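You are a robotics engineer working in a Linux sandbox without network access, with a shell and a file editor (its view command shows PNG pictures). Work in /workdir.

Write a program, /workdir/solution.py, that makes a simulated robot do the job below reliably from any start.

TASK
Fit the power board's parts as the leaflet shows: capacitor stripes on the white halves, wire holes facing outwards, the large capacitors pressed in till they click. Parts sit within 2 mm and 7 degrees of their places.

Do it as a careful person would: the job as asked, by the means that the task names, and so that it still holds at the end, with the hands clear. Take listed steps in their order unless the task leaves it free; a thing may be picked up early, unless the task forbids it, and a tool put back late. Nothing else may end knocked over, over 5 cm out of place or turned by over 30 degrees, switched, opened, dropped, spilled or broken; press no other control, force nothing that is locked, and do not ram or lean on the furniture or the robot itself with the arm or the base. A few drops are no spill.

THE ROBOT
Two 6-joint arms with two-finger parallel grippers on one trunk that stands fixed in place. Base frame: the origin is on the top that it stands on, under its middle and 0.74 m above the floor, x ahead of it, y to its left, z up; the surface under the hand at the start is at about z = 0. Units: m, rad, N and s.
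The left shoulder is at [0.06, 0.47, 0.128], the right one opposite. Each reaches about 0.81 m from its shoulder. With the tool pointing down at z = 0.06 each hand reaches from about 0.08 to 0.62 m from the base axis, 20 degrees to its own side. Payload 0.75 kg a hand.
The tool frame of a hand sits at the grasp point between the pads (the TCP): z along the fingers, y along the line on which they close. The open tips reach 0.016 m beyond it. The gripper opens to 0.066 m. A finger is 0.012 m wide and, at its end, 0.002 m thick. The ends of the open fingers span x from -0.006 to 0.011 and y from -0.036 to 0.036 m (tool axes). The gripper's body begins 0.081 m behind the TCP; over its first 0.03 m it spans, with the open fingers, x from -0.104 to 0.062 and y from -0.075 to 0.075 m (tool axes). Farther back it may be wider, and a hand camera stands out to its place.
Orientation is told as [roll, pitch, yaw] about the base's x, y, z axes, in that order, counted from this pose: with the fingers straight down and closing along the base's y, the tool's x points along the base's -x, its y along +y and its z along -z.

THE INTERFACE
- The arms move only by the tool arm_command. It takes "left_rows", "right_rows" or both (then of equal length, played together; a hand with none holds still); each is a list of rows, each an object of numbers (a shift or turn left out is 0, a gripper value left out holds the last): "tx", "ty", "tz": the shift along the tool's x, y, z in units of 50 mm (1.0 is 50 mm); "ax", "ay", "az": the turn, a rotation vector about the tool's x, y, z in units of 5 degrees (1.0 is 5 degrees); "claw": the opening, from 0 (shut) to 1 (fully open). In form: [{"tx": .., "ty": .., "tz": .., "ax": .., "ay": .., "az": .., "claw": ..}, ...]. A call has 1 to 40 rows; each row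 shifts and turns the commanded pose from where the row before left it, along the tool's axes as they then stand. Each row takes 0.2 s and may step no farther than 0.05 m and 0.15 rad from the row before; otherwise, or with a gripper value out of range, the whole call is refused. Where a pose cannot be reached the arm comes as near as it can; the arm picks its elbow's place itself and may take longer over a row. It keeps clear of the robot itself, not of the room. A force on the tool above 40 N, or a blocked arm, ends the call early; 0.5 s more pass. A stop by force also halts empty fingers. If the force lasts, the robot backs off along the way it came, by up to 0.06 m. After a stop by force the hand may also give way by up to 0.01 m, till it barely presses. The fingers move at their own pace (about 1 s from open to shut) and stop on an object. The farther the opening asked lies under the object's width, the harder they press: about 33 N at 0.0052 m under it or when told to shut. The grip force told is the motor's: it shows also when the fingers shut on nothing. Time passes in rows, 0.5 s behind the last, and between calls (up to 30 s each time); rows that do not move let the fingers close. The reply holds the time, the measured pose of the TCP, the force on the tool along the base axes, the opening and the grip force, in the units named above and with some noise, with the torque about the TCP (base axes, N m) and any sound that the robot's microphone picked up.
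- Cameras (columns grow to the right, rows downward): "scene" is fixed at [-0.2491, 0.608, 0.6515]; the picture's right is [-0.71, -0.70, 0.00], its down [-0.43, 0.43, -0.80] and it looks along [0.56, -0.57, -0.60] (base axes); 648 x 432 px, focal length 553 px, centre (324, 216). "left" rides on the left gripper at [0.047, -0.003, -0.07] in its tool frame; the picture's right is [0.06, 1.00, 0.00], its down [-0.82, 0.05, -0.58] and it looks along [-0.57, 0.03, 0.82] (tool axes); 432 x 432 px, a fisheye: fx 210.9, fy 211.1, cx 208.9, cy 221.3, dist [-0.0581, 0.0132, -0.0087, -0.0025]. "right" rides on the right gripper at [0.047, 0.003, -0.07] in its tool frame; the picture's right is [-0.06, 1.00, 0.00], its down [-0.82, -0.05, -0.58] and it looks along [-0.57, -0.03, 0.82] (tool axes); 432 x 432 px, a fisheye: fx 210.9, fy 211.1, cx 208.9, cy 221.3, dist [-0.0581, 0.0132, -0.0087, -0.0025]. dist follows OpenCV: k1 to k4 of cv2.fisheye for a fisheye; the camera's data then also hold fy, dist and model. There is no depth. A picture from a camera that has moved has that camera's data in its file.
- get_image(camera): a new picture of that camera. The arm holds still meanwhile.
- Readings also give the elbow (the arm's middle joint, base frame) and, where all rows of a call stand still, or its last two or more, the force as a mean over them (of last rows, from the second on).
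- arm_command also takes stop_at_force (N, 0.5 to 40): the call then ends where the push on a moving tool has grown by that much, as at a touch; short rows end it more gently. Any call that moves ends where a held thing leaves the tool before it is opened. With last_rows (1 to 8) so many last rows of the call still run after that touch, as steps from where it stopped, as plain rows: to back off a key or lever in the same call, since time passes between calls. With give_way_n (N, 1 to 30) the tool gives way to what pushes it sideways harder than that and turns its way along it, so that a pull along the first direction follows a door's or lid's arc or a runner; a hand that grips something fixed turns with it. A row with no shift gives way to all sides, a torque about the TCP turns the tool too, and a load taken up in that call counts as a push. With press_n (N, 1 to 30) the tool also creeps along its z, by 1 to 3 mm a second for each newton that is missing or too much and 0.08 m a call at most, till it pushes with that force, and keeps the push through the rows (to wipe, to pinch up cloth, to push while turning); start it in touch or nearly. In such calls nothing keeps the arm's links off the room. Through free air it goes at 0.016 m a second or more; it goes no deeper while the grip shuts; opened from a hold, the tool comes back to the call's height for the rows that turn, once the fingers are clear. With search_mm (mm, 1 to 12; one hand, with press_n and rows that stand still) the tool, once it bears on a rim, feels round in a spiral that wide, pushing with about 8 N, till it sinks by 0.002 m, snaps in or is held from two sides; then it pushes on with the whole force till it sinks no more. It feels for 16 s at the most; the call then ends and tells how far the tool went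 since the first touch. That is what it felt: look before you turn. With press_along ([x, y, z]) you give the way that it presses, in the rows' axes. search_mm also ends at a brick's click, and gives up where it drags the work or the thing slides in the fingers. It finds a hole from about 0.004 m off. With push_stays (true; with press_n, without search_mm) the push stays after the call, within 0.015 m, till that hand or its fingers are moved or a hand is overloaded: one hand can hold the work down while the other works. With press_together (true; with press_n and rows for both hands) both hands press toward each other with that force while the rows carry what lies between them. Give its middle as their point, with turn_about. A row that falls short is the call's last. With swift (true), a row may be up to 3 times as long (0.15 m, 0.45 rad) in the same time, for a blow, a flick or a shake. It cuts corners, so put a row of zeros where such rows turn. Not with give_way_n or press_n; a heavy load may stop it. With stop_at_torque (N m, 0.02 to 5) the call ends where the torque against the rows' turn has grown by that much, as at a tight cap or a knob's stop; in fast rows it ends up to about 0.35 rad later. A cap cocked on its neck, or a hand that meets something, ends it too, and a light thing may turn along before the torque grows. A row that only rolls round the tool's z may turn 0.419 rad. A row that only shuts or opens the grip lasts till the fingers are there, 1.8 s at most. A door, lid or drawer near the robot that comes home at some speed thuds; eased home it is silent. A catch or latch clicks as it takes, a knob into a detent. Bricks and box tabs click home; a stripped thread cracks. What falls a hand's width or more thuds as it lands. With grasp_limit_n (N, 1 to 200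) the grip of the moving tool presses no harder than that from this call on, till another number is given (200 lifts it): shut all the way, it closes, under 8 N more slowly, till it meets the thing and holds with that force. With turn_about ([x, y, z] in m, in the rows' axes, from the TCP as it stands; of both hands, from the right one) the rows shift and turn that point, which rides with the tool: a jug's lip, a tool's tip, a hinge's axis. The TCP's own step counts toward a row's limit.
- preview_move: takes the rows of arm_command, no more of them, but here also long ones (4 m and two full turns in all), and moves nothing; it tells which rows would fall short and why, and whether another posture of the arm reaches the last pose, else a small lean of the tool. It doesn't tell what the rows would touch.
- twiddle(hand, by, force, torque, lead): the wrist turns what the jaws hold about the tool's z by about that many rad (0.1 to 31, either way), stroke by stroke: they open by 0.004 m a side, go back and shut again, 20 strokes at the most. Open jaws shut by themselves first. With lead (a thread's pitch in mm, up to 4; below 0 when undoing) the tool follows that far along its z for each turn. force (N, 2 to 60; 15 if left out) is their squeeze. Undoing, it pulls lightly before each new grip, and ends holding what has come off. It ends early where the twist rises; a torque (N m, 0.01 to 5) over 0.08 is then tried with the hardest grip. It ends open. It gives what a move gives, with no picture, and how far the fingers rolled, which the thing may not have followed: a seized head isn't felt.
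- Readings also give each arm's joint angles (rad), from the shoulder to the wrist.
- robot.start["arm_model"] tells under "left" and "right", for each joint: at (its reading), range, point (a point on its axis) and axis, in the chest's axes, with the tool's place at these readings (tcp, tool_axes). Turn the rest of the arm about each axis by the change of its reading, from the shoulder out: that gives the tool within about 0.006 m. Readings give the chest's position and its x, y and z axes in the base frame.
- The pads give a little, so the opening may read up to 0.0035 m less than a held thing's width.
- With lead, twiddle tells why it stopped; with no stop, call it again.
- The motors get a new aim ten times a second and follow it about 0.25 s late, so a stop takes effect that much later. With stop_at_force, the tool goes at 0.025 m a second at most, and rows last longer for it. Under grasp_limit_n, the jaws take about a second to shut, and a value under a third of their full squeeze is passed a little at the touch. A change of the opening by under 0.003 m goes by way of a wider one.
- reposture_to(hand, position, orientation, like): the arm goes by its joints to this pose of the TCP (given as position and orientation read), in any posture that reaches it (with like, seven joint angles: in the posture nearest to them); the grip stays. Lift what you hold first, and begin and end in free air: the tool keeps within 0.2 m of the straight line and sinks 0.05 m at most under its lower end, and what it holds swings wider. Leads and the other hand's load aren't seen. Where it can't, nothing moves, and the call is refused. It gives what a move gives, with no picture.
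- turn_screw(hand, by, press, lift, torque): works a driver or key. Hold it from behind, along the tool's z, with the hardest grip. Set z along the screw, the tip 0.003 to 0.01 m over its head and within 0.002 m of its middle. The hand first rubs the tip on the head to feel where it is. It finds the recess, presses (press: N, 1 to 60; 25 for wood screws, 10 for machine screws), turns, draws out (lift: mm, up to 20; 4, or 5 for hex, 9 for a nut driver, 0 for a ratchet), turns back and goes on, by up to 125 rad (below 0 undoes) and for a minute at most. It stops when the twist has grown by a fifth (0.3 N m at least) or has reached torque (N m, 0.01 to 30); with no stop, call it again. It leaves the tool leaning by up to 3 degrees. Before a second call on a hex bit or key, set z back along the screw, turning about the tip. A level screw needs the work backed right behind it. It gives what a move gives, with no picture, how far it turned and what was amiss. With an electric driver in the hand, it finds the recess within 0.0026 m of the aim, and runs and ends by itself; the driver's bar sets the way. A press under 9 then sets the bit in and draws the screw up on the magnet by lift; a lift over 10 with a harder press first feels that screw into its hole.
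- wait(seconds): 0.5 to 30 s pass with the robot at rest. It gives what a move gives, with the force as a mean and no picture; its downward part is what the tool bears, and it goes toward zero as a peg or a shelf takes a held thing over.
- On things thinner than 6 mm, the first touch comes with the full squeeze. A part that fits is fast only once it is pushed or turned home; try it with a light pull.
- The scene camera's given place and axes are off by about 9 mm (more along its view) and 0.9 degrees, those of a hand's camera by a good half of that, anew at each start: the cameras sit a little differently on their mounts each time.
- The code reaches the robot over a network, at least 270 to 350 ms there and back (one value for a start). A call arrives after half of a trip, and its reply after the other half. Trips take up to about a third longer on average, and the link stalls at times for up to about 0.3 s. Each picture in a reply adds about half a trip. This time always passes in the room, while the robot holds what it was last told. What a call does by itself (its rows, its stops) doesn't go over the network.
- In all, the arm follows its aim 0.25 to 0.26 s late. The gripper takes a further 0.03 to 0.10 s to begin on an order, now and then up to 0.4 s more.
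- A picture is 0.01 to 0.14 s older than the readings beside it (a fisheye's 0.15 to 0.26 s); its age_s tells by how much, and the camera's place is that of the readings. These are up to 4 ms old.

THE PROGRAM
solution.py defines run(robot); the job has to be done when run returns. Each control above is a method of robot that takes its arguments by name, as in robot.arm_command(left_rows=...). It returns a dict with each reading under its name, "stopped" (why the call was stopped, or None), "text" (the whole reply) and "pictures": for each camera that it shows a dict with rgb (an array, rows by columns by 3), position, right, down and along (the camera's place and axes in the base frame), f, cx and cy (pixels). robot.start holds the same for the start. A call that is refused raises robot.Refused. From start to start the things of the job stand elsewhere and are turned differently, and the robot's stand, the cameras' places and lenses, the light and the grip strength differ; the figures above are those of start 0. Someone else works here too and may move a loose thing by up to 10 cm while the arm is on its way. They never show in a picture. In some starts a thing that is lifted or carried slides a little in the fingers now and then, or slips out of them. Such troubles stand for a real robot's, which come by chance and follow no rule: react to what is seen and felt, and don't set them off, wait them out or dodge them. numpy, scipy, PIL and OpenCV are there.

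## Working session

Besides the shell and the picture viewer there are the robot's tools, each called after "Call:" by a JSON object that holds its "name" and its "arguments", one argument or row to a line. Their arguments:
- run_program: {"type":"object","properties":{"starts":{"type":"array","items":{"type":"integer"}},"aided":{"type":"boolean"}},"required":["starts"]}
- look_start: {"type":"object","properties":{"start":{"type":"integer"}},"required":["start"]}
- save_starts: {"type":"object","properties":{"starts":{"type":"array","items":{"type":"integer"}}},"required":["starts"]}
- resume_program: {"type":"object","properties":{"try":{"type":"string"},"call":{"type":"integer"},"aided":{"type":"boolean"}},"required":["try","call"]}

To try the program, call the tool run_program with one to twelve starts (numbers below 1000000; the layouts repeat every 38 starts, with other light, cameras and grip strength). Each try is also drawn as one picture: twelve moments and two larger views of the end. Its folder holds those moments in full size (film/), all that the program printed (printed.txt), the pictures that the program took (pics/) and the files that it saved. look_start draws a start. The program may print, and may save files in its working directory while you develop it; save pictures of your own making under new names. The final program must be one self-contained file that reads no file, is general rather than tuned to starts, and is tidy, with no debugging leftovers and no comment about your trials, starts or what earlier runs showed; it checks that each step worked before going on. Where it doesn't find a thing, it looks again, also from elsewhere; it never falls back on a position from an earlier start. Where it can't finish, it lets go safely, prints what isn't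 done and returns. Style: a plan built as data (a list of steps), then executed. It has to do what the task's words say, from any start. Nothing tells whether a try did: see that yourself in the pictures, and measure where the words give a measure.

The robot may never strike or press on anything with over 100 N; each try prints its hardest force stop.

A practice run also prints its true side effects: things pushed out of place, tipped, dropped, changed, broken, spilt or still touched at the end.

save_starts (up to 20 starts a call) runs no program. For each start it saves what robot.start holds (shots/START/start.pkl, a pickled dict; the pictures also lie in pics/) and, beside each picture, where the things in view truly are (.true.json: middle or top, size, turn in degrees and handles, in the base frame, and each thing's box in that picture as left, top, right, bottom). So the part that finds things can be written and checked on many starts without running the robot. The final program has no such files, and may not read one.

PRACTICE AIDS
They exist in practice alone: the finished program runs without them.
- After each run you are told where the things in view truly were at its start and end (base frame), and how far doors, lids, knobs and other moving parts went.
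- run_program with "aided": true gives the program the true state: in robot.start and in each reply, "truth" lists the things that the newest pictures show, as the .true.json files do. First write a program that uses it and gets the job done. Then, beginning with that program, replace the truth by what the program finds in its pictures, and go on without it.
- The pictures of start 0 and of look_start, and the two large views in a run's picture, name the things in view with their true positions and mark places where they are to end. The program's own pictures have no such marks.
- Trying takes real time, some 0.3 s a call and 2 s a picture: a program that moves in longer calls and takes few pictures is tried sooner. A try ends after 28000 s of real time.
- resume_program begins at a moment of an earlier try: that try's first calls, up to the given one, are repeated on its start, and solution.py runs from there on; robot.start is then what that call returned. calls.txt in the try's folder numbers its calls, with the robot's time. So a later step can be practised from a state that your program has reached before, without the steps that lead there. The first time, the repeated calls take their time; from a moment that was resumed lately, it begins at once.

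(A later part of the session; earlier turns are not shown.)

```bash
cd /workdir; cat src/47_*.py src/50_*.py
```

```text
# ---------------------------------------------------------------- fitting models to pictures

DIRECTIONS = 8
TELLING = np.array([telling for _, _, telling in COLOURS.values()])


def tints(rgb, grey):
    """Log brightness, log red/green and log blue/green beside the table's grey."""
    red, green, blue = np.moveaxis(np.log((rgb + np.float32(10)) / (grey + 10).astype(np.float32)), -1, 0)
    return np.stack([(red + green + blue) / 3, red - green, blue - green], -1)


def likeness(tint, colour, lenience=1):
    """How well each pixel matches a colour, from 0 to 1."""
    mean, scatter = np.array(COLOURS[colour][:2], np.float32)
    away = (((tint - mean) / (scatter * lenience)) ** 2).sum(-1)
    return 1 / (1 + away * away * away / 20)


def turns(vectors):
    """The rotation matrices of many rotation vectors."""
    angle = np.maximum(np.linalg.norm(vectors, axis=-1), 1e-9)[:, None, None]
    K = np.cross(AXES, vectors[:, None]) / angle
    return AXES + np.sin(angle) * K + (1 - np.cos(angle)) * K @ K


def slopes(image):
    return cv2.Scharr(image, -1, 1, 0) / 32, cv2.Scharr(image, -1, 0, 1) / 32


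def crests(strength, across, level, least, allowed=True):
    """Where a strength peaks across its line: x, y, the normal, and a weight from 0 to 1."""
    least = np.maximum(least * level, 2.2 * np.percentile(strength, 30))
    y, x = np.nonzero((strength > least) & allowed)
    normal = np.c_[np.cos(across[y, x]), np.sin(across[y, x])]
    places, peak = np.c_[x, y], strength[y, x]
    before, after = sample(strength, places - normal), sample(strength, places + normal)
    places = places + normal * ((before - after) / np.minimum(before - 2 * peak + after, -1e-9) / 2)[:, None]
    return np.c_[places, normal, peak ** 2 / (peak ** 2 + (1.5 * least[y, x]) ** 2)][(peak >= before) & (peak > after)]


def edges_and_lines(rgb):
    """A picture's edge points and the points of its thin lines, as crests tells them."""
    level = cv2.GaussianBlur(rgb.mean(-1), (0, 0), 2) + 30
    gx, gy = slopes(cv2.GaussianBlur(rgb, (0, 0), 0.9))
    xx, xy, yy = ((a * b).mean(-1) for a, b in ((gx, gx), (gx, gy), (gy, gy)))
    edges = crests(np.sqrt((xx + yy + np.hypot(xx - yy, 2 * xy)) / 2), np.arctan2(2 * xy, xx - yy) / 2, level, 0.01)
    gx, gy = slopes(cv2.GaussianBlur(rgb.mean(-1), (0, 0), 1.1))
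    (xx, xy), (_, yy) = slopes(gx), slopes(gy)
    bend = (abs(xx + yy) + np.hypot(xx - yy, 2 * xy)) / 2
    across = np.arctan2(2 * xy, xx - yy) / 2 + np.pi / 2 * (xx + yy < 0)
    return edges, crests(bend, across, level, 0.003, np.hypot(gx, gy) < 1.3 * bend)


class Glimpse:
    """The piece of a picture around one place, redrawn without the lens' bend, with its features and colours.

    All is told in one frame: that of the room, or that of a tool. The picture may have slid
    by about `slide`. If it is `swayed`, its camera shares an unknown shift with other glimpses.
    Colours need `lenience` where the hand shades them or the board tints them.
    """

    def __init__(self, view, centre, radius, slide, frame=np.eye(4), swayed=False, blockers=Solids(), lenience=1):
        camera = inverse(frame) @ view.pose
        self.eye, self.sway, self.slide = camera[:3, 3], swayed * frame[:3, :3].T, slide
        self.distance = np.linalg.norm(centre - self.eye)
        along = (centre - self.eye) / self.distance
        right = unit(np.cross(camera[:3, 1], along))
        self.axes = np.stack([right, np.cross(along, right), along], 1)
        self.focal = 1.25 * view.focal[0]
        self.half = int(min(self.focal * radius / self.distance, 170))
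        grid = np.arange(-self.half, self.half + 1) / self.focal
        rays = unit(np.stack(np.broadcast_arrays(grid, grid[:, None], 1.0), -1)) @ self.axes.T
        uv = view.pixels(self.eye + rays, camera).astype(np.float32)
        self.rgb = cv2.remap(view.rgb.astype(np.float32), uv, None, cv2.INTER_CUBIC).clip(0, 255)
        tint = tints(cv2.GaussianBlur(self.rgb, (0, 0), 0.8), view.grey)
        self.matches = np.stack([likeness(tint, colour, lenience) * (1 + telling) - 1
                                 for colour, telling in zip(COLOURS, TELLING.tolist())])
        coarse = rays[::3, ::3]
        blockers = (view.blockers + blockers).at(inverse(frame))
        depth = blockers.in_cone(self.eye, along, 1.5 * self.half / self.focal).first_hit(self.eye, coarse.reshape(-1, 3))
        depth = np.minimum(depth.reshape(coarse.shape[:2]), 9) * view.shows(uv[::3, ::3])
        depth[[0, -1]] = depth[:, [0, -1]] = 0
        self.depth = cv2.erode(depth, np.ones((2, 2)), anchor=(0, 0)) / MM
        edges, lines = edges_and_lines(self.rgb)
        self.features = np.vstack([[[1e4, 1e4, 1, 0, 0]], edges, lines]).astype(np.float32)
        self.nearest = np.stack(self._lookups(edges, 1) + self._lookups(lines, 1 + len(edges)))

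    def _lookups(self, features, first):
        """For each direction and pixel, the number of the nearest feature that runs about that way."""
        size, maps = 2 * self.half + 1, []
        x, y = np.rint(features[:, :2]).clip(0, size - 1).astype(int).T
        for angle in np.arange(DIRECTIONS) * np.pi / DIRECTIONS:
            chosen = np.nonzero(abs(features[:, 2:4] @ [np.cos(angle), np.sin(angle)]) > np.cos(27 * DEG))[0]
            numbers = np.zeros((size, size), np.int32)
            numbers[y[chosen], x[chosen]] = chosen + first
            labels = cv2.distanceTransformWithLabels((numbers == 0).astype(np.uint8), cv2.DIST_L2, 3,
                                                     labelType=cv2.DIST_LABEL_PIXEL)[1]
            maps.append(np.r_[0, numbers[numbers > 0]].astype(np.int32)[labels])
        return maps

    def closeness(self, reach):
        """For each direction and pixel, how near and strong a feature is, from 0 to 1."""
        x, y, _, _, weight = self.features.T
        steps = np.arange(2 * self.half + 1, dtype=np.float32)
        squared = (x[self.nearest] - steps) ** 2 + (y[self.nearest] - steps[:, None]) ** 2
        return weight[self.nearest] / (1 + squared / reach ** 2) ** 2

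    def project(self, X):
        """The pixels of points in the view's axes (mm), and whether nothing blocks them."""
        uv = X[..., :2] * (self.focal / np.maximum(X[..., 2:], 1)) + self.half
        cells = uv.clip(0, 2 * self.half).astype(int) // 3
        return uv, self.depth[cells[..., 1], cells[..., 0]] > np.sqrt((X * X).sum(-1)) - 1.5

    def edge_points(self, model, R, eyes):
        """The edge points in sight, for the model's turns into this view and the eye's places in the model's
        frame: the guess's number, the place, the pixel, the normal, the lookup, the length and the sort."""
        points, directions, lengths, sorts, seen = model.outline(eyes)
        X = (points - eyes[:, None]) @ R.transpose(0, 2, 1)
        uv, free = self.project(X)
        h, n = np.nonzero(seen & free)
        X, T, sorts = X[h, n], (directions.astype(np.float32) @ R.transpose(0, 2, 1))[h, n], sorts[h, n]
        run = T[:, :2] - X[:, :2] / X[:, 2:] * T[:, 2:]
        short = np.hypot(run[:, 0], run[:, 1]) + 1e-6
        normal = np.c_[-run[:, 1], run[:, 0]] / short[:, None]
        sector = np.rint(np.arctan2(normal[:, 1], normal[:, 0]) * DIRECTIONS / np.pi).astype(int) % DIRECTIONS
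        return h, X, uv[h, n], normal, sector + DIRECTIONS * (sorts == PIN), lengths[n] * short * self.focal / X[:, 2], sorts

    def pair(self, uv, normal, lookup):
        """Pairs edge points with features: the miss across the edge, the whole distance, and a weight."""
        x, y = np.rint(uv).astype(int).T
        feature = self.features[self.nearest[lookup, y, x]]
        way = feature[:, :2] - uv
        miss = (way * normal).sum(1)
        distance = np.maximum(abs(miss), np.hypot(way[:, 0], way[:, 1]) - 0.8)
        return miss, distance, feature[:, 4] * (normal * feature[:, 2:4]).sum(1) ** 8

    def surface_points(self, model, R, eyes):
        """The surface points in sight: the guess's number, the pixel, the colour and the area."""
        points, normals, areas, colours = model.faces
        facing = eyes @ normals.T - (points * normals).sum(1)
        h, n = np.nonzero(facing > 0)
        ways = eyes[h] - points[n]
        X = -np.einsum("pij,pj->pi", R[h], ways)
        uv, free = self.project(X)
        free &= ~model.covered(points[n], ways)
        h, n = h[free], n[free]
        return h, uv[free], colours[n], areas[n] * facing[h, n] * self.focal ** 2 / X[free, 2] ** 3


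class Fits:
    """Many guesses at one part's pose, which are drawn towards the edges in some glimpses.

    A guess has these unknowns: a turn and a shift, the cameras' common sway, and each picture's slide.
    """

    AREA_WORTH = 0.12
    PULL = np.array([0.5, 1.0, 1.0, 1.5])
    WORTH = np.array([0.8, 1.0, 1.5, 3.0])
    EXPECTED = np.array([0.25, 0.4, 0.35, 0.15])

    def __init__(self, kind, glimpses, R, centre, doubt, sway=3 * MM):
        """Doubt tells how far the turns about and the shifts along the frame's axes may be off."""
        self.kind, self.glimpses, self.R = kind, glimpses, np.array(R, float).reshape(-1, 3, 3)
        count = len(self.R)
        others = np.r_[[sway] * 3, np.repeat([glimpse.slide for glimpse in glimpses], 2)]
        self.firmness = np.c_[np.broadcast_to(doubt, (count, 6)), np.tile(others, (count, 1))] ** -2.0
        self.centre, self.strayed = np.broadcast_to(centre, (count, 3)).copy(), np.zeros_like(self.firmness)
        self.bonus, self.score, self.share = np.zeros((3, count))

    def keep(self, index):
        for name in ("R", "centre", "firmness", "strayed", "bonus", "score", "share"):
            setattr(self, name, getattr(self, name)[index])
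        return self

    def vary(self, changes):
        """Replaces each guess by copies of it that are turned in their own axes."""
        count = len(self.R)
        self.keep(np.repeat(np.arange(count), len(changes)))
        self.R = self.R @ np.tile(changes, (count, 1, 1))
        return self

    def shake(self, copies, angle, distance):
        """Replaces each guess by itself and by copies that are a little off, as far as the doubts allow."""
        count = len(self.R)
        self.keep(np.repeat(np.arange(count), copies))
        spread = np.minimum(np.repeat([angle, distance], 3), self.firmness[:, :6] ** -0.5)
        steps = np.random.default_rng(0).normal(size=spread.shape) * spread * (np.arange(count * copies) % copies > 0)[:, None]
        self.strayed[:, 9:] *= ~steps.any(1)[:, None]
        return self._move(np.c_[steps, 0 * self.strayed[:, 6:]])

    def _move(self, steps):
        self.R, self.centre, self.strayed = turns(steps[:, :3]) @ self.R, self.centre + steps[:, 3:6], self.strayed + steps
        return self

    def pose(self, i=0):
        return pose(self.R[i], self.centre[i] - self.R[i] @ self.kind.middle)

    def stance(self, number):
        """The guesses as one glimpse sees them: model, turns and the eye's places in the model's frame (mm)."""
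        glimpse, slid = self.glimpses[number], self.strayed[:, 9 + 2 * number:11 + 2 * number]
        way = glimpse.eye + self.strayed[:, 6:9] @ glimpse.sway.T - slid @ glimpse.axes[:, :2].T - self.centre
        eyes = (np.einsum("hij,hi->hj", self.R, way) + self.kind.middle) / MM
        return self.kind.model, (glimpse.axes.T @ self.R).astype(np.float32), eyes.astype(np.float32)

    def scan(self, shifts, count):
        """Moves each guess by the one of these shifts that suits it best, and keeps that many guesses."""
        guesses = len(self.R)
        score = self.bonus[:, None] - ((self.strayed[:, None, 3:6] + shifts) ** 2 * self.firmness[:, None, 3:6]).sum(-1)
        for number, glimpse in enumerate(self.glimpses):
            slid = np.rint(shifts @ glimpse.axes[:, :2] * glimpse.focal / glimpse.distance).astype(int)
            rim = abs(slid).max() + 1
            maps = np.concatenate([glimpse.closeness(4.0 * 0.14 / glimpse.distance), glimpse.matches])
            maps = np.pad(maps, ((0, 0), (rim, rim), (rim, rim)))
            steps = np.array([1, maps.shape[2]])
            h, _, uv, _, lookup, length, sort = glimpse.edge_points(*self.stance(number))
            g, spots, colour, area = glimpse.surface_points(*self.stance(number))
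            score -= np.bincount(h, length * (self.WORTH * self.EXPECTED)[sort], guesses)[:, None]
            places = (np.rint(np.vstack([uv, spots])).astype(int) + rim) @ steps + np.r_[lookup, colour + 2 * DIRECTIONS] * maps[0].size
            worth = np.r_[length * self.WORTH[sort], area * self.AREA_WORTH].astype(np.float32)
            table = csr_array((worth, (np.r_[h, g], places)), (guesses, maps.size))
            score += np.stack([table @ np.roll(maps.ravel(), -step) for step in slid @ steps], 1)
        steps = np.zeros_like(self.strayed)
        steps[:, 3:6] = shifts[score.argmax(1)]
        return self._move(steps).keep(np.argsort(-score.max(1))[:count])

    def draw(self, *reaches):
        """One step for each reach: the distance in pixels up to which a feature pulls."""
        count, size = self.strayed.shape
        damping = np.diag(np.r_[[0.25] * 3, [0.006] * (size - 3)] ** -2.0)
        for reach in reaches:
            A, b = self.firmness[:, :, None] * np.eye(size), -self.firmness * self.strayed
            for number, glimpse in enumerate(self.glimpses):
                model, R, eyes = self.stance(number)
                h, X, uv, normal, lookup, length, sort = glimpse.edge_points(model, R, eyes)
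                miss, distance, weight = glimpse.pair(uv, normal, lookup)
                slope = np.c_[normal, -(normal * X[:, :2]).sum(1) / X[:, 2]] * (glimpse.focal / X[:, 2:] / MM)
                lever = X * MM - np.einsum("hij,hj->hi", R, self.kind.middle - eyes * MM)[h]
                push, twist = slope @ glimpse.axes.T, np.cross(lever, slope) @ glimpse.axes.T
                weight = weight * length * self.PULL[sort] / (1 + (distance / reach) ** 2) ** 2
                rows = np.zeros((count, np.bincount(h, minlength=1).max() + 1, 12))
                rows[h, np.arange(len(h)) - np.searchsorted(h, h)] = (
                    np.c_[twist, push, -push @ glimpse.sway, slope[:, :2], miss] * (np.sqrt(weight / 6) / max(reach / 2, 0.6))[:, None])
                product, used = rows.transpose(0, 2, 1) @ rows, np.r_[:9, 9 + 2 * number:11 + 2 * number]
                A[:, used[:, None], used] += product[:, :11, :11]
                b[:, used] += product[:, :11, 11]
            self._move(np.linalg.solve(A + damping, b[..., None])[..., 0])
        return self

    def rank(self, reach, count):
        """Scores the guesses and keeps that many of the best, leaving out those that are alike."""
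        score, most = self.bonus - (self.firmness * self.strayed ** 2).sum(1), 1e-6
        for number, glimpse in enumerate(self.glimpses):
            h, _, uv, normal, lookup, length, sort = glimpse.edge_points(*self.stance(number))
            _, distance, weight = glimpse.pair(uv, normal, lookup)
            found, length = weight * np.exp(-(distance / reach) ** 2), length * self.WORTH[sort]
            score = score + np.bincount(h, length * (found - self.EXPECTED[sort]), len(score))
            most = most + np.bincount(h, length * (1 - self.EXPECTED[sort]), len(score))
            h, uv, colour, area = glimpse.surface_points(*self.stance(number))
            x, y = np.rint(uv).astype(int).T
            score = score + self.AREA_WORTH * np.bincount(h, area * glimpse.matches[colour, y, x], len(score))
            most = most + self.AREA_WORTH * np.bincount(h, area * TELLING[colour], len(score))
        self.score, self.share, kept = score, score / most, []
        for i in np.argsort(-score):
            turned, away = np.einsum("hij,ij->h", self.R[kept], self.R[i]), abs(self.centre[kept] - self.centre[i])
            if not ((turned > 2.98) & (away.max(1, initial=0) < 0.002)).any():
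                kept.append(i)
            if len(kept) == count:
                break
        return self.keep(kept)


# ---------------------------------------------------------------- finding things on the table

BLOCK_TOP = 0.012
HALF_TURNS = np.array([AXES, rz(np.pi), rx(np.pi), ry(np.pi)])
SPINS = np.array([flip @ spin for flip in HALF_TURNS[::2] for spin in ROUND])
FLAT = np.array([spin @ R for R in (AXES, rx(np.pi), *(r(a * DEG) for r in (rx, ry) for a in (90, -90))) for spin in ROUND])
ASLANT = np.array([heading @ ry(tilt * DEG) @ spin
                   for spin in ROUND[:12:2] for tilt in (20, 45, 70, 90) for heading in ROUND[::2]])
HOLDER = (box((-120, 120), (-72, 72), (-22, 0.5)) + box((-120, -98), (-72, 72), (0, 6)) + box((98, 120), (-72, 72), (0, 6)))
STAND = prism(rectangle((0, 195), (-211, 211), 0), rectangle((128, 195), (-211, 211), 267))

# The colours by which the parts stand out from the table.
SIGNS = {
    ("yellow",): ["film capacitor"],
    ("sky",): ["screw terminal"],
    ("blue",): ["transformer"],
    ("purple",): ["small capacitor"],
    ("bright",): ["power relay"],
    ("black", "copper"): ["buzzer", "choke", "heat sink", "large capacitor"],
}


def alike(name):
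    """The kinds that have the same colour as this one."""
    return next(names for names in SIGNS.values() if name in names)


def disc(radius, step, axes=(0, 1)):
    """Shifts that fill a disc in the plane of two axes."""
    steps = np.arange(-round(radius / step), round(radius / step) + 1) * step
    return np.array([(a, b) for a in steps for b in steps if np.hypot(a, b) < radius + step / 2]) @ AXES[list(axes)]


def fit_resting(kind, glimpses, centre, floors):
    """The likeliest pose of a part that lies, stands or leans near a point."""
    R = FLAT[np.r_[0, 24, 96:120]] if kind.round else FLAT
    upright = R[R[:, 2, 2] > 0.9]
    sunk = [floor for floor in floors if floor > 0]
    heights = [floor + kind.lowest(R) for floor in floors] + [np.full(len(upright), floor + kind.middle[2]) for floor in sunk]
    R, heights = np.vstack([R] * len(floors) + [upright] * len(sunk)), np.concatenate(heights)
    flat = Fits(kind, glimpses, R, centre * [1, 1, 0] + heights[:, None] * UP, [0.02, 0.02, 0.5, 0.01, 0.01, 0.0007])
    flat.bonus = -40.0 * (R[:, 2, 2] < -0.9)
    flat.scan(disc(0.012, 0.002), 30).draw(3, 2).scan(disc(0.0045, 0.0015), 20).draw(2, 1.5).rank(1.5, 6)
    if kind.round:
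        flat.vary(ROUND).draw(3, 2).rank(1.5, 10)
    flat.shake(4, 0.08, 0.0015).draw(2, 1.5, 1.2, 1).rank(1, 8)
    if flat.share[0] < -0.1:
        return flat
    R = ASLANT[:36] if kind.round else ASLANT
    aslant = Fits(kind, glimpses, R, centre * [1, 1, 0] + (min(floors) + kind.lowest(R))[:, None] * UP, [0.5] * 3 + [0.01, 0.01, 0.004])
    aslant.scan(disc(0.012, 0.002), 30).draw(5, 3, 2).scan(disc(0.0045, 0.0015), 20).draw(3, 2).rank(1.8, 3)
    aslant.vary(SPINS if kind.round else CUBE)
    aslant.bonus = -40.0 * (aslant.R[:, 2, 2] < -0.3)
    aslant.draw(3, 2).rank(1.5, 6).shake(5, 0.08, 0.002).draw(2.5, 1.5, 1.2, 1).rank(1, 8)
    return aslant if aslant.score[0] > 1.12 * abs(flat.score[0]) + 5 else flat


def fit_held(kind, glimpses, guess):
    """The likeliest pose of a part between the pads, in the tool's frame. It may have slid, or be the other way round."""
    swings = np.array([ry(angle * DEG) @ guess[:3, :3] for angle in (0, -12, 12, -25, 25, -45, 45, 90)])
    fits = Fits(kind, glimpses, swings, moved(guess, kind.middle) * [1, 0, 1], [0.1, 0.2, 0.1, 0.005, 0.0007, 0.005])
    fits.vary(HALF_TURNS[::2] if kind.round else HALF_TURNS).shake(2, 0, 0)
    fits.strayed[:, 6:9] = np.random.default_rng(0).normal(size=(len(fits.R), 3)) * 0.002
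    fits.scan(disc(0.008, 0.002, (0, 2)), 24).draw(6, 4, 3, 2).rank(1.8, 3)
    fits.vary(SPINS if kind.round else HALF_TURNS).draw(3, 2).rank(1.5, 4)
    return fits.shake(4, 0.06, 0.001).draw(2, 1.5, 1.2, 1, 0.8).rank(1, 4)


class Mosaic:
    """The table from above, put together from pictures on a level plane."""

    STEP = 0.0025
    XS, YS = np.arange(-0.08, 0.7, STEP), np.arange(-0.68, 0.58, STEP)

    def __init__(self, views, height):
        self.points = np.stack(np.broadcast_arrays(self.XS[:, None], self.YS, height), -1)
        colours, weights = np.zeros(self.points.shape), np.zeros(self.points.shape[:2])
        for view in views:
            near = np.linalg.norm(self.points - view.pose[:3, 3], axis=-1) < 0.42
            points = self.points[near]
            weight = view.worth(points)
            colours[near] += weight[:, None] * sample(view.rgb.astype(np.float32), view.pixels(points)) / view.grey
            weights[near] += weight
        self.seen = weights > 0.1
        colours = np.where(self.seen[..., None], colours / np.maximum(weights, 0.1)[..., None], 1)
        self.tint = tints(140 * colours, np.full(3, 140.0)).astype(np.float32)

    def blocks(self, colour):
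        """The pose and half sizes (mm) of each big rectangle of a colour."""
        mask = cv2.morphologyEx((likeness(self.tint, colour) > 0.5).astype(np.uint8), cv2.MORPH_OPEN, np.ones((5, 5)))
        mask = cv2.morphologyEx(mask, cv2.MORPH_CLOSE, np.ones((3, 3)))
        for outline in cv2.findContours(mask, cv2.RETR_EXTERNAL, cv2.CHAIN_APPROX_SIMPLE)[0]:
            if cv2.contourArea(outline) * self.STEP ** 2 > 0.006:
                (x, y), sizes, angle = cv2.minAreaRect(np.ascontiguousarray(outline[..., ::-1]))
                middle = (self.XS[0] + x * self.STEP, self.YS[0] + y * self.STEP, 0)
                yield pose(rz(angle * DEG), middle), np.array(sizes) * self.STEP / MM / 2 + 1

    def stands(self):
        """The poses of the leaflets' stands, found by the edges of their pale feet."""
        light = cv2.GaussianBlur(self.tint[..., 0], (0, 0), 1)
        pale = cv2.dilate(light * (abs(self.tint[..., 1]) < 0.12), np.ones((7, 7))) > 0.12
        dy, dx = (np.clip(g, -0.05, 0.05) * cv2.erode(self.seen.astype(np.float32), np.ones((5, 5))) * pale for g in slopes(light))
        yaws, scores = np.arange(-6, 6.1, 0.5) * DEG, []
        for yaw in yaws:
            front, sides = np.zeros((2, 181, 181), np.float32)
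            corners = np.array([(0.12, -0.21, 0), (0, -0.21, 0), (0, 0.21, 0), (0.12, 0.21, 0)]) @ rz(yaw).T
            ends = np.rint(corners[:, 1::-1] / self.STEP + 90).astype(int).tolist()
            for kernel, i, value in ((sides, 0, 1), (front, 1, 1), (sides, 2, -1)):
                cv2.line(kernel, ends[i], ends[i + 1], value)
            scores.append(sum(cv2.filter2D(g, -1, k, borderType=cv2.BORDER_CONSTANT) for g, k in ((dx, front), (dy, sides))))
        scores = np.array(scores) * ((self.XS > 0.42) & (self.XS < 0.62))[:, None]
        while scores.max() > 2:
            k, i, j = np.unravel_index(scores.argmax(), scores.shape)
            yield pose(rz(yaws[k]), (self.XS[i], self.YS[j], 0))
            scores[..., abs(self.YS - self.YS[j]) < 0.48] = 0

    def sign(self, colours):
        """How much each place looks like one of these colours. All that isn't pink amid pink counts as black."""
        signs = [likeness(self.tint, colour) for colour in colours]
        if "black" in colours:
            pink = cv2.GaussianBlur(likeness(self.tint, "pink"), (0, 0), 0.7)
            signs.append(cv2.morphologyEx(pink, cv2.MORPH_BLACKHAT, np.ones((15, 15))))
        return cv2.morphologyEx(np.max(signs, 0), cv2.MORPH_TOPHAT, np.ones((27, 27)))


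def find_fixtures(views):
    """The parts' blocks, and the solid things on which no part of this job lies."""
    mosaic = Mosaic(views, BLOCK_TOP)
    blocks = together(box((-a, a), (-b, b), (0, 12)).at(M) for M, (a, b) in mosaic.blocks("pink"))
    foreign = together(STAND.at(M) for M in Mosaic(views, 0.003).stands())
    for M, (a, b) in mosaic.blocks("steel blue"):
        foreign += (box((-a, a), (-b, b), (0, 12)) + box((12 - a, a - 12), (12 - b, b - 12), (0, 42))).at(M)
    return blocks, foreign


def best_views(views, point, count):
    """Good pictures of a point that look from different sides."""
    worth = np.array([view.worth(point[None])[0] for view in views])
    sights = unit(np.array([point - view.pose[:3, 3] for view in views]))
    chosen = []
    while len(chosen) < count and worth.max() > 0.5:
        chosen.append(views[worth.argmax()])
        worth = worth * np.minimum(np.arccos(np.minimum(sights @ sights[worth.argmax()], 1)) / 0.5, 1) ** 2
    return chosen


def identify(views, point, names, floors, blockers=Solids()):
    """The part near a point: the likeliest of these kinds, with the odds of each."""
    glimpses = [Glimpse(view, point, 0.046, MM, blockers=blockers, lenience=1 + (floors == [BOARD_TOP])) for view in views]
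    options = [fit_resting(KINDS[name], glimpses, point, floors) for name in names]
    best = max(options, key=lambda fits: fits.score[0] * abs(fits.share[0]))
    part = Part(best.kind, best.pose())
    part.odds = {fits.kind.name: fits.share[0] * (1 if fits is best else 0.7) for fits in options}
    return part


def find_parts(views, names, floors_at):
    """All that may be a part of these kinds. floors_at tells the heights on which one may lie at a point."""
    mosaics, options, found = [Mosaic(views, height) for height in (0.013, 0.027)], [], []
    for colours, kinds in SIGNS.items():
        sign = cv2.GaussianBlur(np.max([mosaic.sign(colours) for mosaic in mosaics], 0), (0, 0), 2)
        peaks = (sign == cv2.dilate(sign, np.ones((11, 11)))) & (sign > 0.4)
        kinds = [name for name in kinds if name in names]
        for point in filter(floors_at, mosaics[0].points[peaks]):
            chosen = best_views(views, point, 3)
            if kinds and chosen:
                options.append(identify(chosen, point, kinds, floors_at(point)))
    for part in sorted(options, key=lambda part: -part.certainty * np.sqrt(part.kind.radius)):
        if part.certainty > 0.05 and floors_at(part.centre) and part.solids().gap(together(p.solids() for p in found)) > -0.004:
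            found.append(part)
    return found
```

```bash
cd /workdir; cat src/60_*.py src/62_*.py src/65_*.py
```

```text
# ---------------------------------------------------------------- the two arms in the room

def leaning(tilt, azimuth):
    """The turn that tips the upright by tilt towards an azimuth."""
    return rz(azimuth) @ ry(tilt) @ rz(-azimuth)


SIGHT = ry(-10 * DEG) @ UP
LOOKS = [(tilt, leaning(tilt * DEG, azimuth * DEG) @ pointing(yaw * DEG))
         for tilt in (0, 15, 30, 45) for azimuth in range(0, 360 if tilt else 1, 45) for yaw in range(0, 360, 45)]
UNSEEN = (prism(rectangle((430, 800), (-800, 300), 0), rectangle((625, 800), (-800, 300), 270))
          + box((-100, 900), (-500, 600), (0, 55)))


class Cell:
    """Both arms, and what is known of the things around them."""

    def __init__(self, robot):
        self.robot = robot
        self.arms = [Arm(side, robot) for side in SIDE]
        self.fixtures, self.screens = UNSEEN, Solids()
        self.parts = []

    def other(self, arm):
        return self.arms[1 - self.arms.index(arm)]

    def held(self, *arms):
        """The part that one of these arms holds, or None."""
        return next((part for part in self.parts if part.holder in arms), None)

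    def solids(self, holder=None, without=None):
        """The parts that an arm holds, or else those that no arm holds."""
        return together(part.solids() for part in self.parts if part.holder is holder and part is not without)

    def scenery(self, without=None):
        return TABLE + POST + self.fixtures + self.solids(None, without)

    def carried(self, arm, opening=0.0):
        return hand(max(opening, arm.opening)) + self.solids(arm)

    def body(self, arm):
        return together(arm.bodies(arm.at, self.carried(arm))) + arm.base

    def look(self, arm):
        """A picture from an arm's camera, with the robot and the fixtures known to block its sight."""
        view, other = arm.look(), self.other(arm)
        view.block((fingers(arm.opening) + PALM[[0, 2, 3]]).at(arm.here()) + arm.bodies(arm.at, Solids())[1])
        view.block(together(other.bodies(other.at, hand(other.opening))) + arm.base + other.base + POST + self.screens)
        return view

    def go(self, arm, goal, opening=None, rest=0):
        """Takes an arm to a posture if there is a clear way, and tells whether there was."""
        obstacles = self.scenery() + self.body(self.other(arm))
        cramped = opening and clearance(arm, arm.at, self.carried(arm, opening), obstacles) < 0.003
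        early = None if cramped else opening
        way = find_way(arm, goal, self.carried(arm, early or 0.0), obstacles)
        if way:
            arm.follow(way, early, rest)
            if arm.aim_guessed:
                arm.take_aim(arm.aim)
            if cramped:
                arm.grip(opening)
        return bool(way)

    def travel(self, arm, goal, opening=None, rest=0):
        """Takes an arm to a posture by a clear way. The other one makes room, unless it holds a part."""
        if goal is None:
            raise Trouble(f"the {arm.side} arm does not reach far enough")
        other = self.other(arm)
        stays = self.held(other) or self.is_parked(other)
        room = clearance(arm, goal, self.carried(arm, opening or 0.0), self.body(other))
        if (stays or room > 0.05) and self.go(arm, goal, opening, rest):
            return
        self.park(arm if stays else other)
        if not self.go(arm, goal, opening, rest):
            raise Trouble(f"no clear way for the {arm.side} arm")

    @staticmethod
    def parking(arm):
        return arm.joints(pose(pointing(), (0.27, 0.37 * SIDE[arm.side], 0.2)))

    def is_parked(self, arm):
        return effort(arm.at, self.parking(arm)) < 0.2

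    def park(self, arm):
        for mover in (arm, self.other(arm), arm):
            if not self.is_parked(arm) and not self.is_parked(mover):
                self.go(mover, self.parking(mover))
        if not self.is_parked(arm):
            raise Trouble(f"no clear way back for the {arm.side} arm")

    def viewpoints(self, arm, target, distance, shun=()):
        """Free postures that show a point to an arm's camera from above, but unlike the shunned views."""
        options, before = [], [unit(target - view.pose[:3, 3]) for view in shun]
        for tilt, R in LOOKS:
            sight = R @ SIGHT
            q = arm.reach(pose(R, target - sight * distance - R @ arm.mount[:3, 3]))
            if q is not None:
                alike = sum(max(0.0, 45 - np.arccos(min(sight @ d, 1.0)) / DEG) for d in before)
                options.append((effort(arm.at, q) + 3 * np.arccos(-sight[2]) ** 2 + 0.02 * tilt + 0.15 * alike, q))
        scenery, carried = self.scenery(), self.carried(arm, FULL_OPENING)
        for _, q in sorted(options, key=lambda option: option[0]):
            if clearance(arm, q, carried, scenery) > 0.012:
                yield q

    def look_at(self, arm, target, distance, shun=()):
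        """A picture of a point from about that far, taken with the fingers wide open, or None."""
        for farther in (1, 1.3):
            for q in self.viewpoints(arm, np.array(target), distance * farther, shun):
                self.travel(arm, q, FULL_OPENING, rest=2)
                return self.look(arm)
        return None

    def nearest_arm(self, point):
        return min(self.arms, key=lambda arm: np.linalg.norm(arm.shoulder - point))


# ---------------------------------------------------------------- looking round

# Yaw, pitch and roll (degrees), distance and aim beside the board's middle (m), for the right arm.
CALIBRATION_POSES = [(150, 20, 0, 0.09, 0, -0.04), (110, -10, 15, 0.11, 0, 0.02), (70, 25, -20, 0.1, -0.02, -0.04),
                     (30, -15, 20, 0.09, 0.02, 0), (0, 10, 0, 0.13, 0, -0.03), (20, 30, 10, 0.08, 0, -0.05),
                     (-80, 0, 35, 0.1, 0, -0.03)]
# Points that spread over each arm's half of the table, for the left arm.
SURVEY_POINTS = [(0.34, 0.08), (0.48, 0.08), (0.48, 0.24), (0.48, 0.4), (0.34, 0.42), (0.34, 0.24),
                 (0.2, 0.36), (0.2, 0.22), (0.06, 0.24), (0.12, 0.08)]
WORK_AREA = box((-50, 680), (-440, 565), (-10, 100))
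SURE = 0.25


def speck(point):
    return box((0, 1), (0, 1), (7, 8)).at(shift(*point[:2]))


class Bench(Cell):
    """Finds the board, the fixtures and the parts."""

    def __init__(self, robot):
        super().__init__(robot)
        self.calibration, self.pattern, self.board_in_doubt = None, None, False
        self.blocks, self.foreign = Solids(), Solids()

    @property
    def board(self):
        return self.calibration.board

    def move_board(self, board):
        """Notes a new pose of the board, with its holder and the parts in it."""
        for part in self.parts:
            if part.fitted:
                part.pose = board @ inverse(self.board) @ part.pose
        self.calibration.board = board
        self.fixtures = self.screens = HOLDER.at(board) + self.blocks + self.foreign

    def track_board(self, view):
        """Makes sure from a hand's picture that the board is where it was, and follows small shifts."""
        held = self.solids(view.arm).at(view.arm.here())
        board, agreed = self.pattern.refine(view, self.board, self.solids() + held)
        if agreed < 0.52:
            self.board_in_doubt = True
            raise Trouble("the board does not show where it was")
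        self.move_board(board)

    def find_board(self):
        """Looks for the board anew, from above and from changing sides."""
        arm, views = next(arm for arm in self.arms[::-1] if not self.held(arm)), []
        for _ in range(4):
            before = self.board
            view = self.look_at(arm, before[:3, 3], 0.21, views)
            if view:
                views.append(view)
                board, agreed = self.pattern.search(view, before, self.solids())
                if agreed > 0.4:
                    self.move_board(board)
                    if agreed > 0.52 and apart(before, board)[0] < 0.01:
                        self.board_in_doubt = False
                        return
        raise Trouble("the board was not found again")

    def board_aims(self):
        """Points at which to look for the board, the likeliest first."""
        if self.calibration:
            return [self.board[:3, 3]] * 4
        guesses = board_guesses(View(self.robot.get_image(camera="scene")["pictures"]["scene"]))
        return [M[:3, 3] for M in guesses[:1]] + [(x, y, BOARD_TOP) for x in (0.25, 0.36) for y in (0, 0.12, -0.12)]

    def sight_board(self, arm):
        """Takes pictures till one shows the board's holes."""
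        aims, shun = self.board_aims(), []
        for _ in range(10):
            view = self.look_at(arm, aims[0], 0.19, shun) if aims else None
            guesses = board_guesses(view) if view else []
            for guess in guesses:
                calibration = self.calibration or Calibration(self.arms, guess)
                if calibration.add(view, 0.06 if self.calibration else 0.02):
                    self.calibration = calibration
                    return
            aims, shun = [M[:3, 3] for M in guesses[:1]] + aims[1:], shun[-1:] + [view] * bool(view)
        raise Trouble(f"the {arm.side} camera did not find the board")

    def calibration_postures(self, arm):
        """Postures that show the board from many sides. The tool leans where the board is far."""
        for yaw, pitch, roll, distance, dx, dy in CALIBRATION_POSES:
            for lean in (0, 8, 16, 24):
                R = rx(arm.sign * lean * DEG) @ pointing(arm.sign * yaw * DEG, pitch * DEG, arm.sign * roll * DEG)
                point = self.board[:3, 3] + (dx, arm.sign * dy, 0) - R @ ry(-27 * DEG) @ UP * distance
                q = arm.reach(pose(R, np.maximum(point, (-1, -1, 0.085))))
                if q is not None and clearance(arm, q, self.carried(arm), self.scenery()) > -0.006:
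                    yield q
                    break

    def calibrate(self):
        """Learns the board's pose and the arms' errors from views of the board."""
        for arm in self.arms:
            self.park(arm)
        for arm in self.arms:
            self.sight_board(arm)
            count = 1
            for q in self.calibration_postures(arm):
                self.travel(arm, q, rest=3)
                count += self.calibration.add(self.look(arm), 0.03 if count < 2 else 0.014)
            self.park(arm)
            if count < 3:
                raise Trouble(f"the {arm.side} camera saw too little of the board")
        self.pattern = BoardPattern(self.calibration.views(), self.board)

    def floors_at(self, point):
        """The heights on which a part may lie at a point: none where it can't be one of this job's."""
        here = speck(point)
        mounts = column(62, (0, 90)) + together(
            (column(122, (-128, 0)) + box((-250, 0), (-118, 118), (-128, 0))).at(shift(*arm.shoulder)) for arm in self.arms)
        if WORK_AREA.gap(here) > 0 or (self.foreign + mounts).gap(here) < -0.002:
            return []
        rooms = {BLOCK_TOP: self.blocks.gap(here), BOARD_TOP: HOLDER.at(self.board).gap(here)}
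        beneath = [height for height, room in rooms.items() if room < 0.012]
        reach = abs(moved(inverse(self.board), point)[:2]) - (0.1, 0.05)
        return beneath if reach.max() < 0 else [0.0] + beneath

    def pictures_of(self, points, distance):
        views = [self.look_at(self.nearest_arm((x, y, 0)), (x, y, 0), distance) for x, y in points]
        return [view for view in views if view]

    def survey(self):
        """Looks over the whole table for the fixtures and the loose parts."""
        views = []
        for arm in self.arms:
            views += self.pictures_of([(x, y * SIDE[arm.side]) for x, y in SURVEY_POINTS], 0.24)
            self.park(arm)
        if not self.blocks.corners.size:
            self.blocks, self.foreign = find_fixtures(views)
            self.move_board(self.board)
            for view in views:
                view.block(self.screens)
        holder = HOLDER.at(self.board)
        self.renew(views, list(KINDS), lambda point: holder.gap(speck(point)) > -0.002)

    def search(self, name, point):
        """Looks round a point for the parts that look like one kind."""
        steps = np.array([(0, 0), (0.08, 0), (0, 0.08), (-0.08, 0), (0, -0.08)])
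        views = self.pictures_of(np.clip(point[:2] + steps, (0.05, -0.4), (0.55, 0.5)), 0.2)
        self.renew(views, alike(name), lambda other: np.linalg.norm((other - point)[:2]) < 0.18)

    def renew(self, views, names, covered):
        """Replaces the loose parts of these kinds in a region by those that the pictures show."""
        self.parts = [part for part in self.parts if not (part.loose and part.kind.name in names and covered(part.centre))]
        known, holder = self.solids(), HOLDER.at(self.board)
        for part in find_parts(views, names, lambda point: covered(point) and known.gap(speck(point)) > 0 and self.floors_at(point)):
            on_board = holder.gap(speck(part.centre)) < -0.002
            if part.solids().gap(known) > -0.004 and (part.certainty > SURE or not on_board):
                self.parts.append(part)

    def examine(self, part):
        """Takes a close look at what may be a part, and notes what is there instead of it."""
        self.parts.remove(part)
        neighbours, point = self.solids(), part.centre
        self.parts.append(part)
        views = []
        for _ in range(2):
            views += filter(None, [self.look_at(self.nearest_arm(point), point, 0.14, views)])
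        self.parts.remove(part)
        if views:
            found = identify(views, point, alike(part.kind.name), self.floors_at(point) or [0.0], neighbours)
            if found.certainty > SURE:
                found.odds = {found.kind.name: found.certainty}
                self.parts.append(found)
                return found
        return None

    def locate(self, name, wanted):
        """A loose part of a kind of which so many are left: one on the board, else the leftmost. It looks ever wider."""
        def precedence(part):
            return self.floors_at(part.centre) == [BOARD_TOP], part.centre[1]

        lost = []
        for widen in (lambda: [self.search(name, point) for point in lost], self.survey, None):
            while hopes := sorted((part for part in self.parts if part.loose and part.odds.get(name, 0) > 0.05),
                                  key=lambda part: -part.odds[name]):
                part = max([part for part in hopes[:wanted] if part.odds[name] > SURE] or hopes[:1], key=precedence)
                found = self.examine(part)
                if found and found.kind.name == name:
                    return found
                if not found and part.certainty > SURE:
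                    lost.append(part.centre)
            if widen:
                widen()
        raise Trouble(f"no {name} was found")


# ---------------------------------------------------------------- ways to hold a part

STAND_OFF = shift(z=-0.04)
LIFTED = shift(z=0.046)
PAD_POINTS = np.array([(x, 0, z) for x in (1, 5, 9) for z in (15, 11, 7, 3, -1, -5)]) * MM


@dataclass(eq=False)
class Grasp:
    """The tool's pose in a part's frame, the part's width between the pads, and how poor a hold that is."""
    pose: np.ndarray
    width: float
    cost: float = 0.0
    plain: bool = False
    made: bool = False

    @cached_property
    def shut(self):
        return hand(self.width).at(self.pose)

    @cached_property
    def ajar(self):
        return hand(self.width + 0.009).at(self.pose)


def make_grasp(kind, spin, lean, flip, height, back):
    """Fingers that close along a spin of the part's x, lean about that line, and stop short of a point of its axis."""
    across, side, _ = rz(spin * DEG).T
    width, depth = kind.size[:2] if kind.round else abs(np.array([across, side])) @ kind.size
    along = -np.cos(lean * DEG) * UP - np.sin(lean * DEG) * side
    R = np.stack([np.cross(flip * across, along), flip * across, along], 1)
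    G = pose(R, UP * height - along * back - R @ PAD)
    pad = moved(G, PAD_POINTS)
    touching = (abs(pad @ side) < (0.005 if kind.round else depth / 2)) & (pad[:, 2] > 0) & (pad[:, 2] < kind.shoulder)
    cost = 1 - touching.mean() + back / (0.005 if kind.round else 0.02) + max(height - 0.012, 0) / 0.05
    return Grasp(G, width, cost, plain=spin % 90 == 0 and lean % 45 == 0)


@lru_cache(maxsize=1)
def grasps_of(kind):
    """Ways to hold a kind of part. Each is a list of grasps that reach less and less far over it."""
    heights = np.linspace(0.005, kind.shoulder - 0.005, 2 + int(kind.shoulder / 0.015))
    return [[make_grasp(kind, spin, lean, flip, height, back * MM) for back in (0, 1.2, 2.4, 3.6)]
            for spin in range(0, 180, 30 if kind.round else 90) for lean in range(-180, 180, 15)
            for flip in (1, -1) for height in heights]


def tilt_of(tool):
    return np.arccos(np.clip(-tool[2, 2], -1, 1))


def crowding(room, enough):
    """The cost of having less than enough room."""
    return 2 * max(0.0, 1 - room / enough) ** 2


def strain(q):
    """The cost of a posture that is near the end of a joint's range."""
    return 0.5 * (np.maximum(0, 1 - np.minimum(q - EASY_LOW, EASY_HIGH - q) / 0.25) ** 2).sum()


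@dataclass
class Hold:
    """An arm's grasp in a chain from hand to hand, with the cost so far."""
    cost: float
    arm: Arm
    grasp: Grasp
    before: "Hold" = None
    opening: float = 0.0

    def chain(self):
        return (self.before.chain() if self.before else []) + [self]


class Route:
    """Finds the holds, from hand to hand, that bring a part from where it is to its place."""

    def __init__(self, cell, part, goals=()):
        self.cell, self.part, self.passing = cell, part, 3.0 + 1.5 * part.passes
        self.fixed = TABLE + POST + cell.fixtures + together(other.solids() for other in cell.parts if other.fitted)
        self.others = together(other.solids() for other in cell.parts if other.loose and other is not part)
        self.spin = np.eye(4)
        if part.kind.round:
            closing = part.pose[1, :3] if part.holder else np.cross(part.pose[2, :3], UP)
            self.spin = pose(rz(np.arctan2(closing[1], closing[0])))
        self.goals = [goal @ self.spin for goal in goals]
        self.rest = shift(z=-part.foot * (abs(part.foot) < 0.004)) @ part.pose @ self.spin

    def picking(self, arm, grasp):
        """The hold that picks the part up in this way, or None."""
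        tool = self.rest @ grasp.pose
        if tilt_of(tool) > 55 * DEG or fingers(grasp.width + 0.007).at(tool).bounds[0][:, 2].min() < 0.0012:
            return None
        postures = [arm.reach(M) for M in (tool, tool @ STAND_OFF, LIFTED @ tool)]
        if any(q is None for q in postures):
            return None
        cost = grasp.cost + 0.8 * (tilt_of(tool) / (45 * DEG)) ** 2 + strain(postures[0])
        cost += 2 * sum(distance < 0.03 and angle < 25 * DEG for distance, angle in (apart(M, tool) for M in self.cell.tried))
        options = []
        for margin, penalty in ((0.006, 0), (0.003, 0.5)):
            opening = grasp.width + 2 * margin
            front = arm.bodies(postures[0], hand(opening))[0]
            firm, loose = front.gap(self.fixed[1:]), front.gap(self.others)
            if firm > 0.0008 and loose > -0.003:
                options.append(Hold(cost + penalty + crowding(firm, 0.003) + crowding(loose, 0.003), arm, grasp, None, opening))
            if min(firm, loose) > 0.003:
                break
        return min(options, key=lambda hold: hold.cost, default=None)

    def placing(self, arm, grasp):
        """The cost of fitting the part with this grasp, and the part's pose for it. A grasp once made may be worse."""
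        options = [(np.inf, None)]
        for goal in self.goals:
            tool = shift(z=0.003 * grasp.made) @ goal @ grasp.pose
            q = arm.reach(tool) if tilt_of(tool) < (48 + 7 * grasp.made) * DEG else None
            if q is not None and arm.reach(LIFTED @ tool) is not None:
                room = clearance(arm, q, hand(grasp.width + 0.005), self.fixed + self.others)
                if room > 0.0005:
                    cost = 3.5 * (tilt_of(tool) / (45 * DEG)) ** 2 + crowding(room, 0.004) + strain(q)
                    options.append((cost, goal @ inverse(self.spin)))
        return min(options, key=lambda option: option[0])

    def starts(self):
        """The holds to begin with, the best first."""
        if self.part.holder:
            arm = self.part.holder
            return [Hold(0.0, arm, Grasp(inverse(self.part.pose @ self.spin), arm.opening + MM, made=True))]
        holds = [next(filter(None, (self.picking(arm, grasp) for grasp in grasps)), None)
                 for arm in self.cell.arms for grasps in grasps_of(self.part.kind)]
        return sorted(filter(None, holds), key=lambda hold: hold.cost)

    def passed(self, holds, arm, grasp):
        """The hold that takes the part over from the best of these holds, or None."""
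        best = None
        for hold in holds:
            cost = hold.cost + self.passing + grasp.cost
            if best and cost >= best.cost:
                break
            parallel = hold.grasp.pose[:3, 2] @ grasp.pose[:3, 2]
            if hold.arm is not arm and parallel < 0.3:
                room = hold.grasp.shut.gap(grasp.ajar)
                room = room if room < 0.001 else min(room, hold.grasp.ajar.gap(grasp.shut))
                cost += crowding(room, 0.006) + parallel ** 2
                if room > 0.001 and (not best or cost < best.cost):
                    best = Hold(cost, arm, grasp, hold, grasp.width + 0.009)
        return best

    def find(self):
        """The cheapest chain of up to three holds, or an empty one."""
        holds, grasps = self.starts(), [grasps[0] for grasps in grasps_of(self.part.kind)]
        cost, best = min(((hold.cost + self.placing(hold.arm, hold.grasp)[0], hold) for hold in holds),
                         key=lambda option: option[0], default=(np.inf, None))
        ends = None
        for passes in (1, 2):
            if not holds or cost < holds[0].cost + self.passing + 0.5:
                break
            ends = ends or sorted(((self.placing(arm, grasp)[0] + grasp.cost, arm, grasp)
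                                   for arm in self.cell.arms for grasp in grasps), key=lambda end: end[0])
            for rest, arm, grasp in ends:
                last = self.passed([hold for hold in holds if hold.cost + self.passing + rest < cost], arm, grasp)
                if last and last.cost - grasp.cost + rest < cost:
                    cost, best = last.cost - grasp.cost + rest, last
            if passes == 1 and cost > holds[0].cost + 2 * self.passing + 1:
                holds = [self.passed(holds[:60], arm, grasp) for arm in self.cell.arms for grasp in grasps if grasp.plain]
                holds = sorted(filter(None, holds), key=lambda hold: hold.cost)
            else:
                break
        return best.chain() if np.isfinite(cost) else []
```

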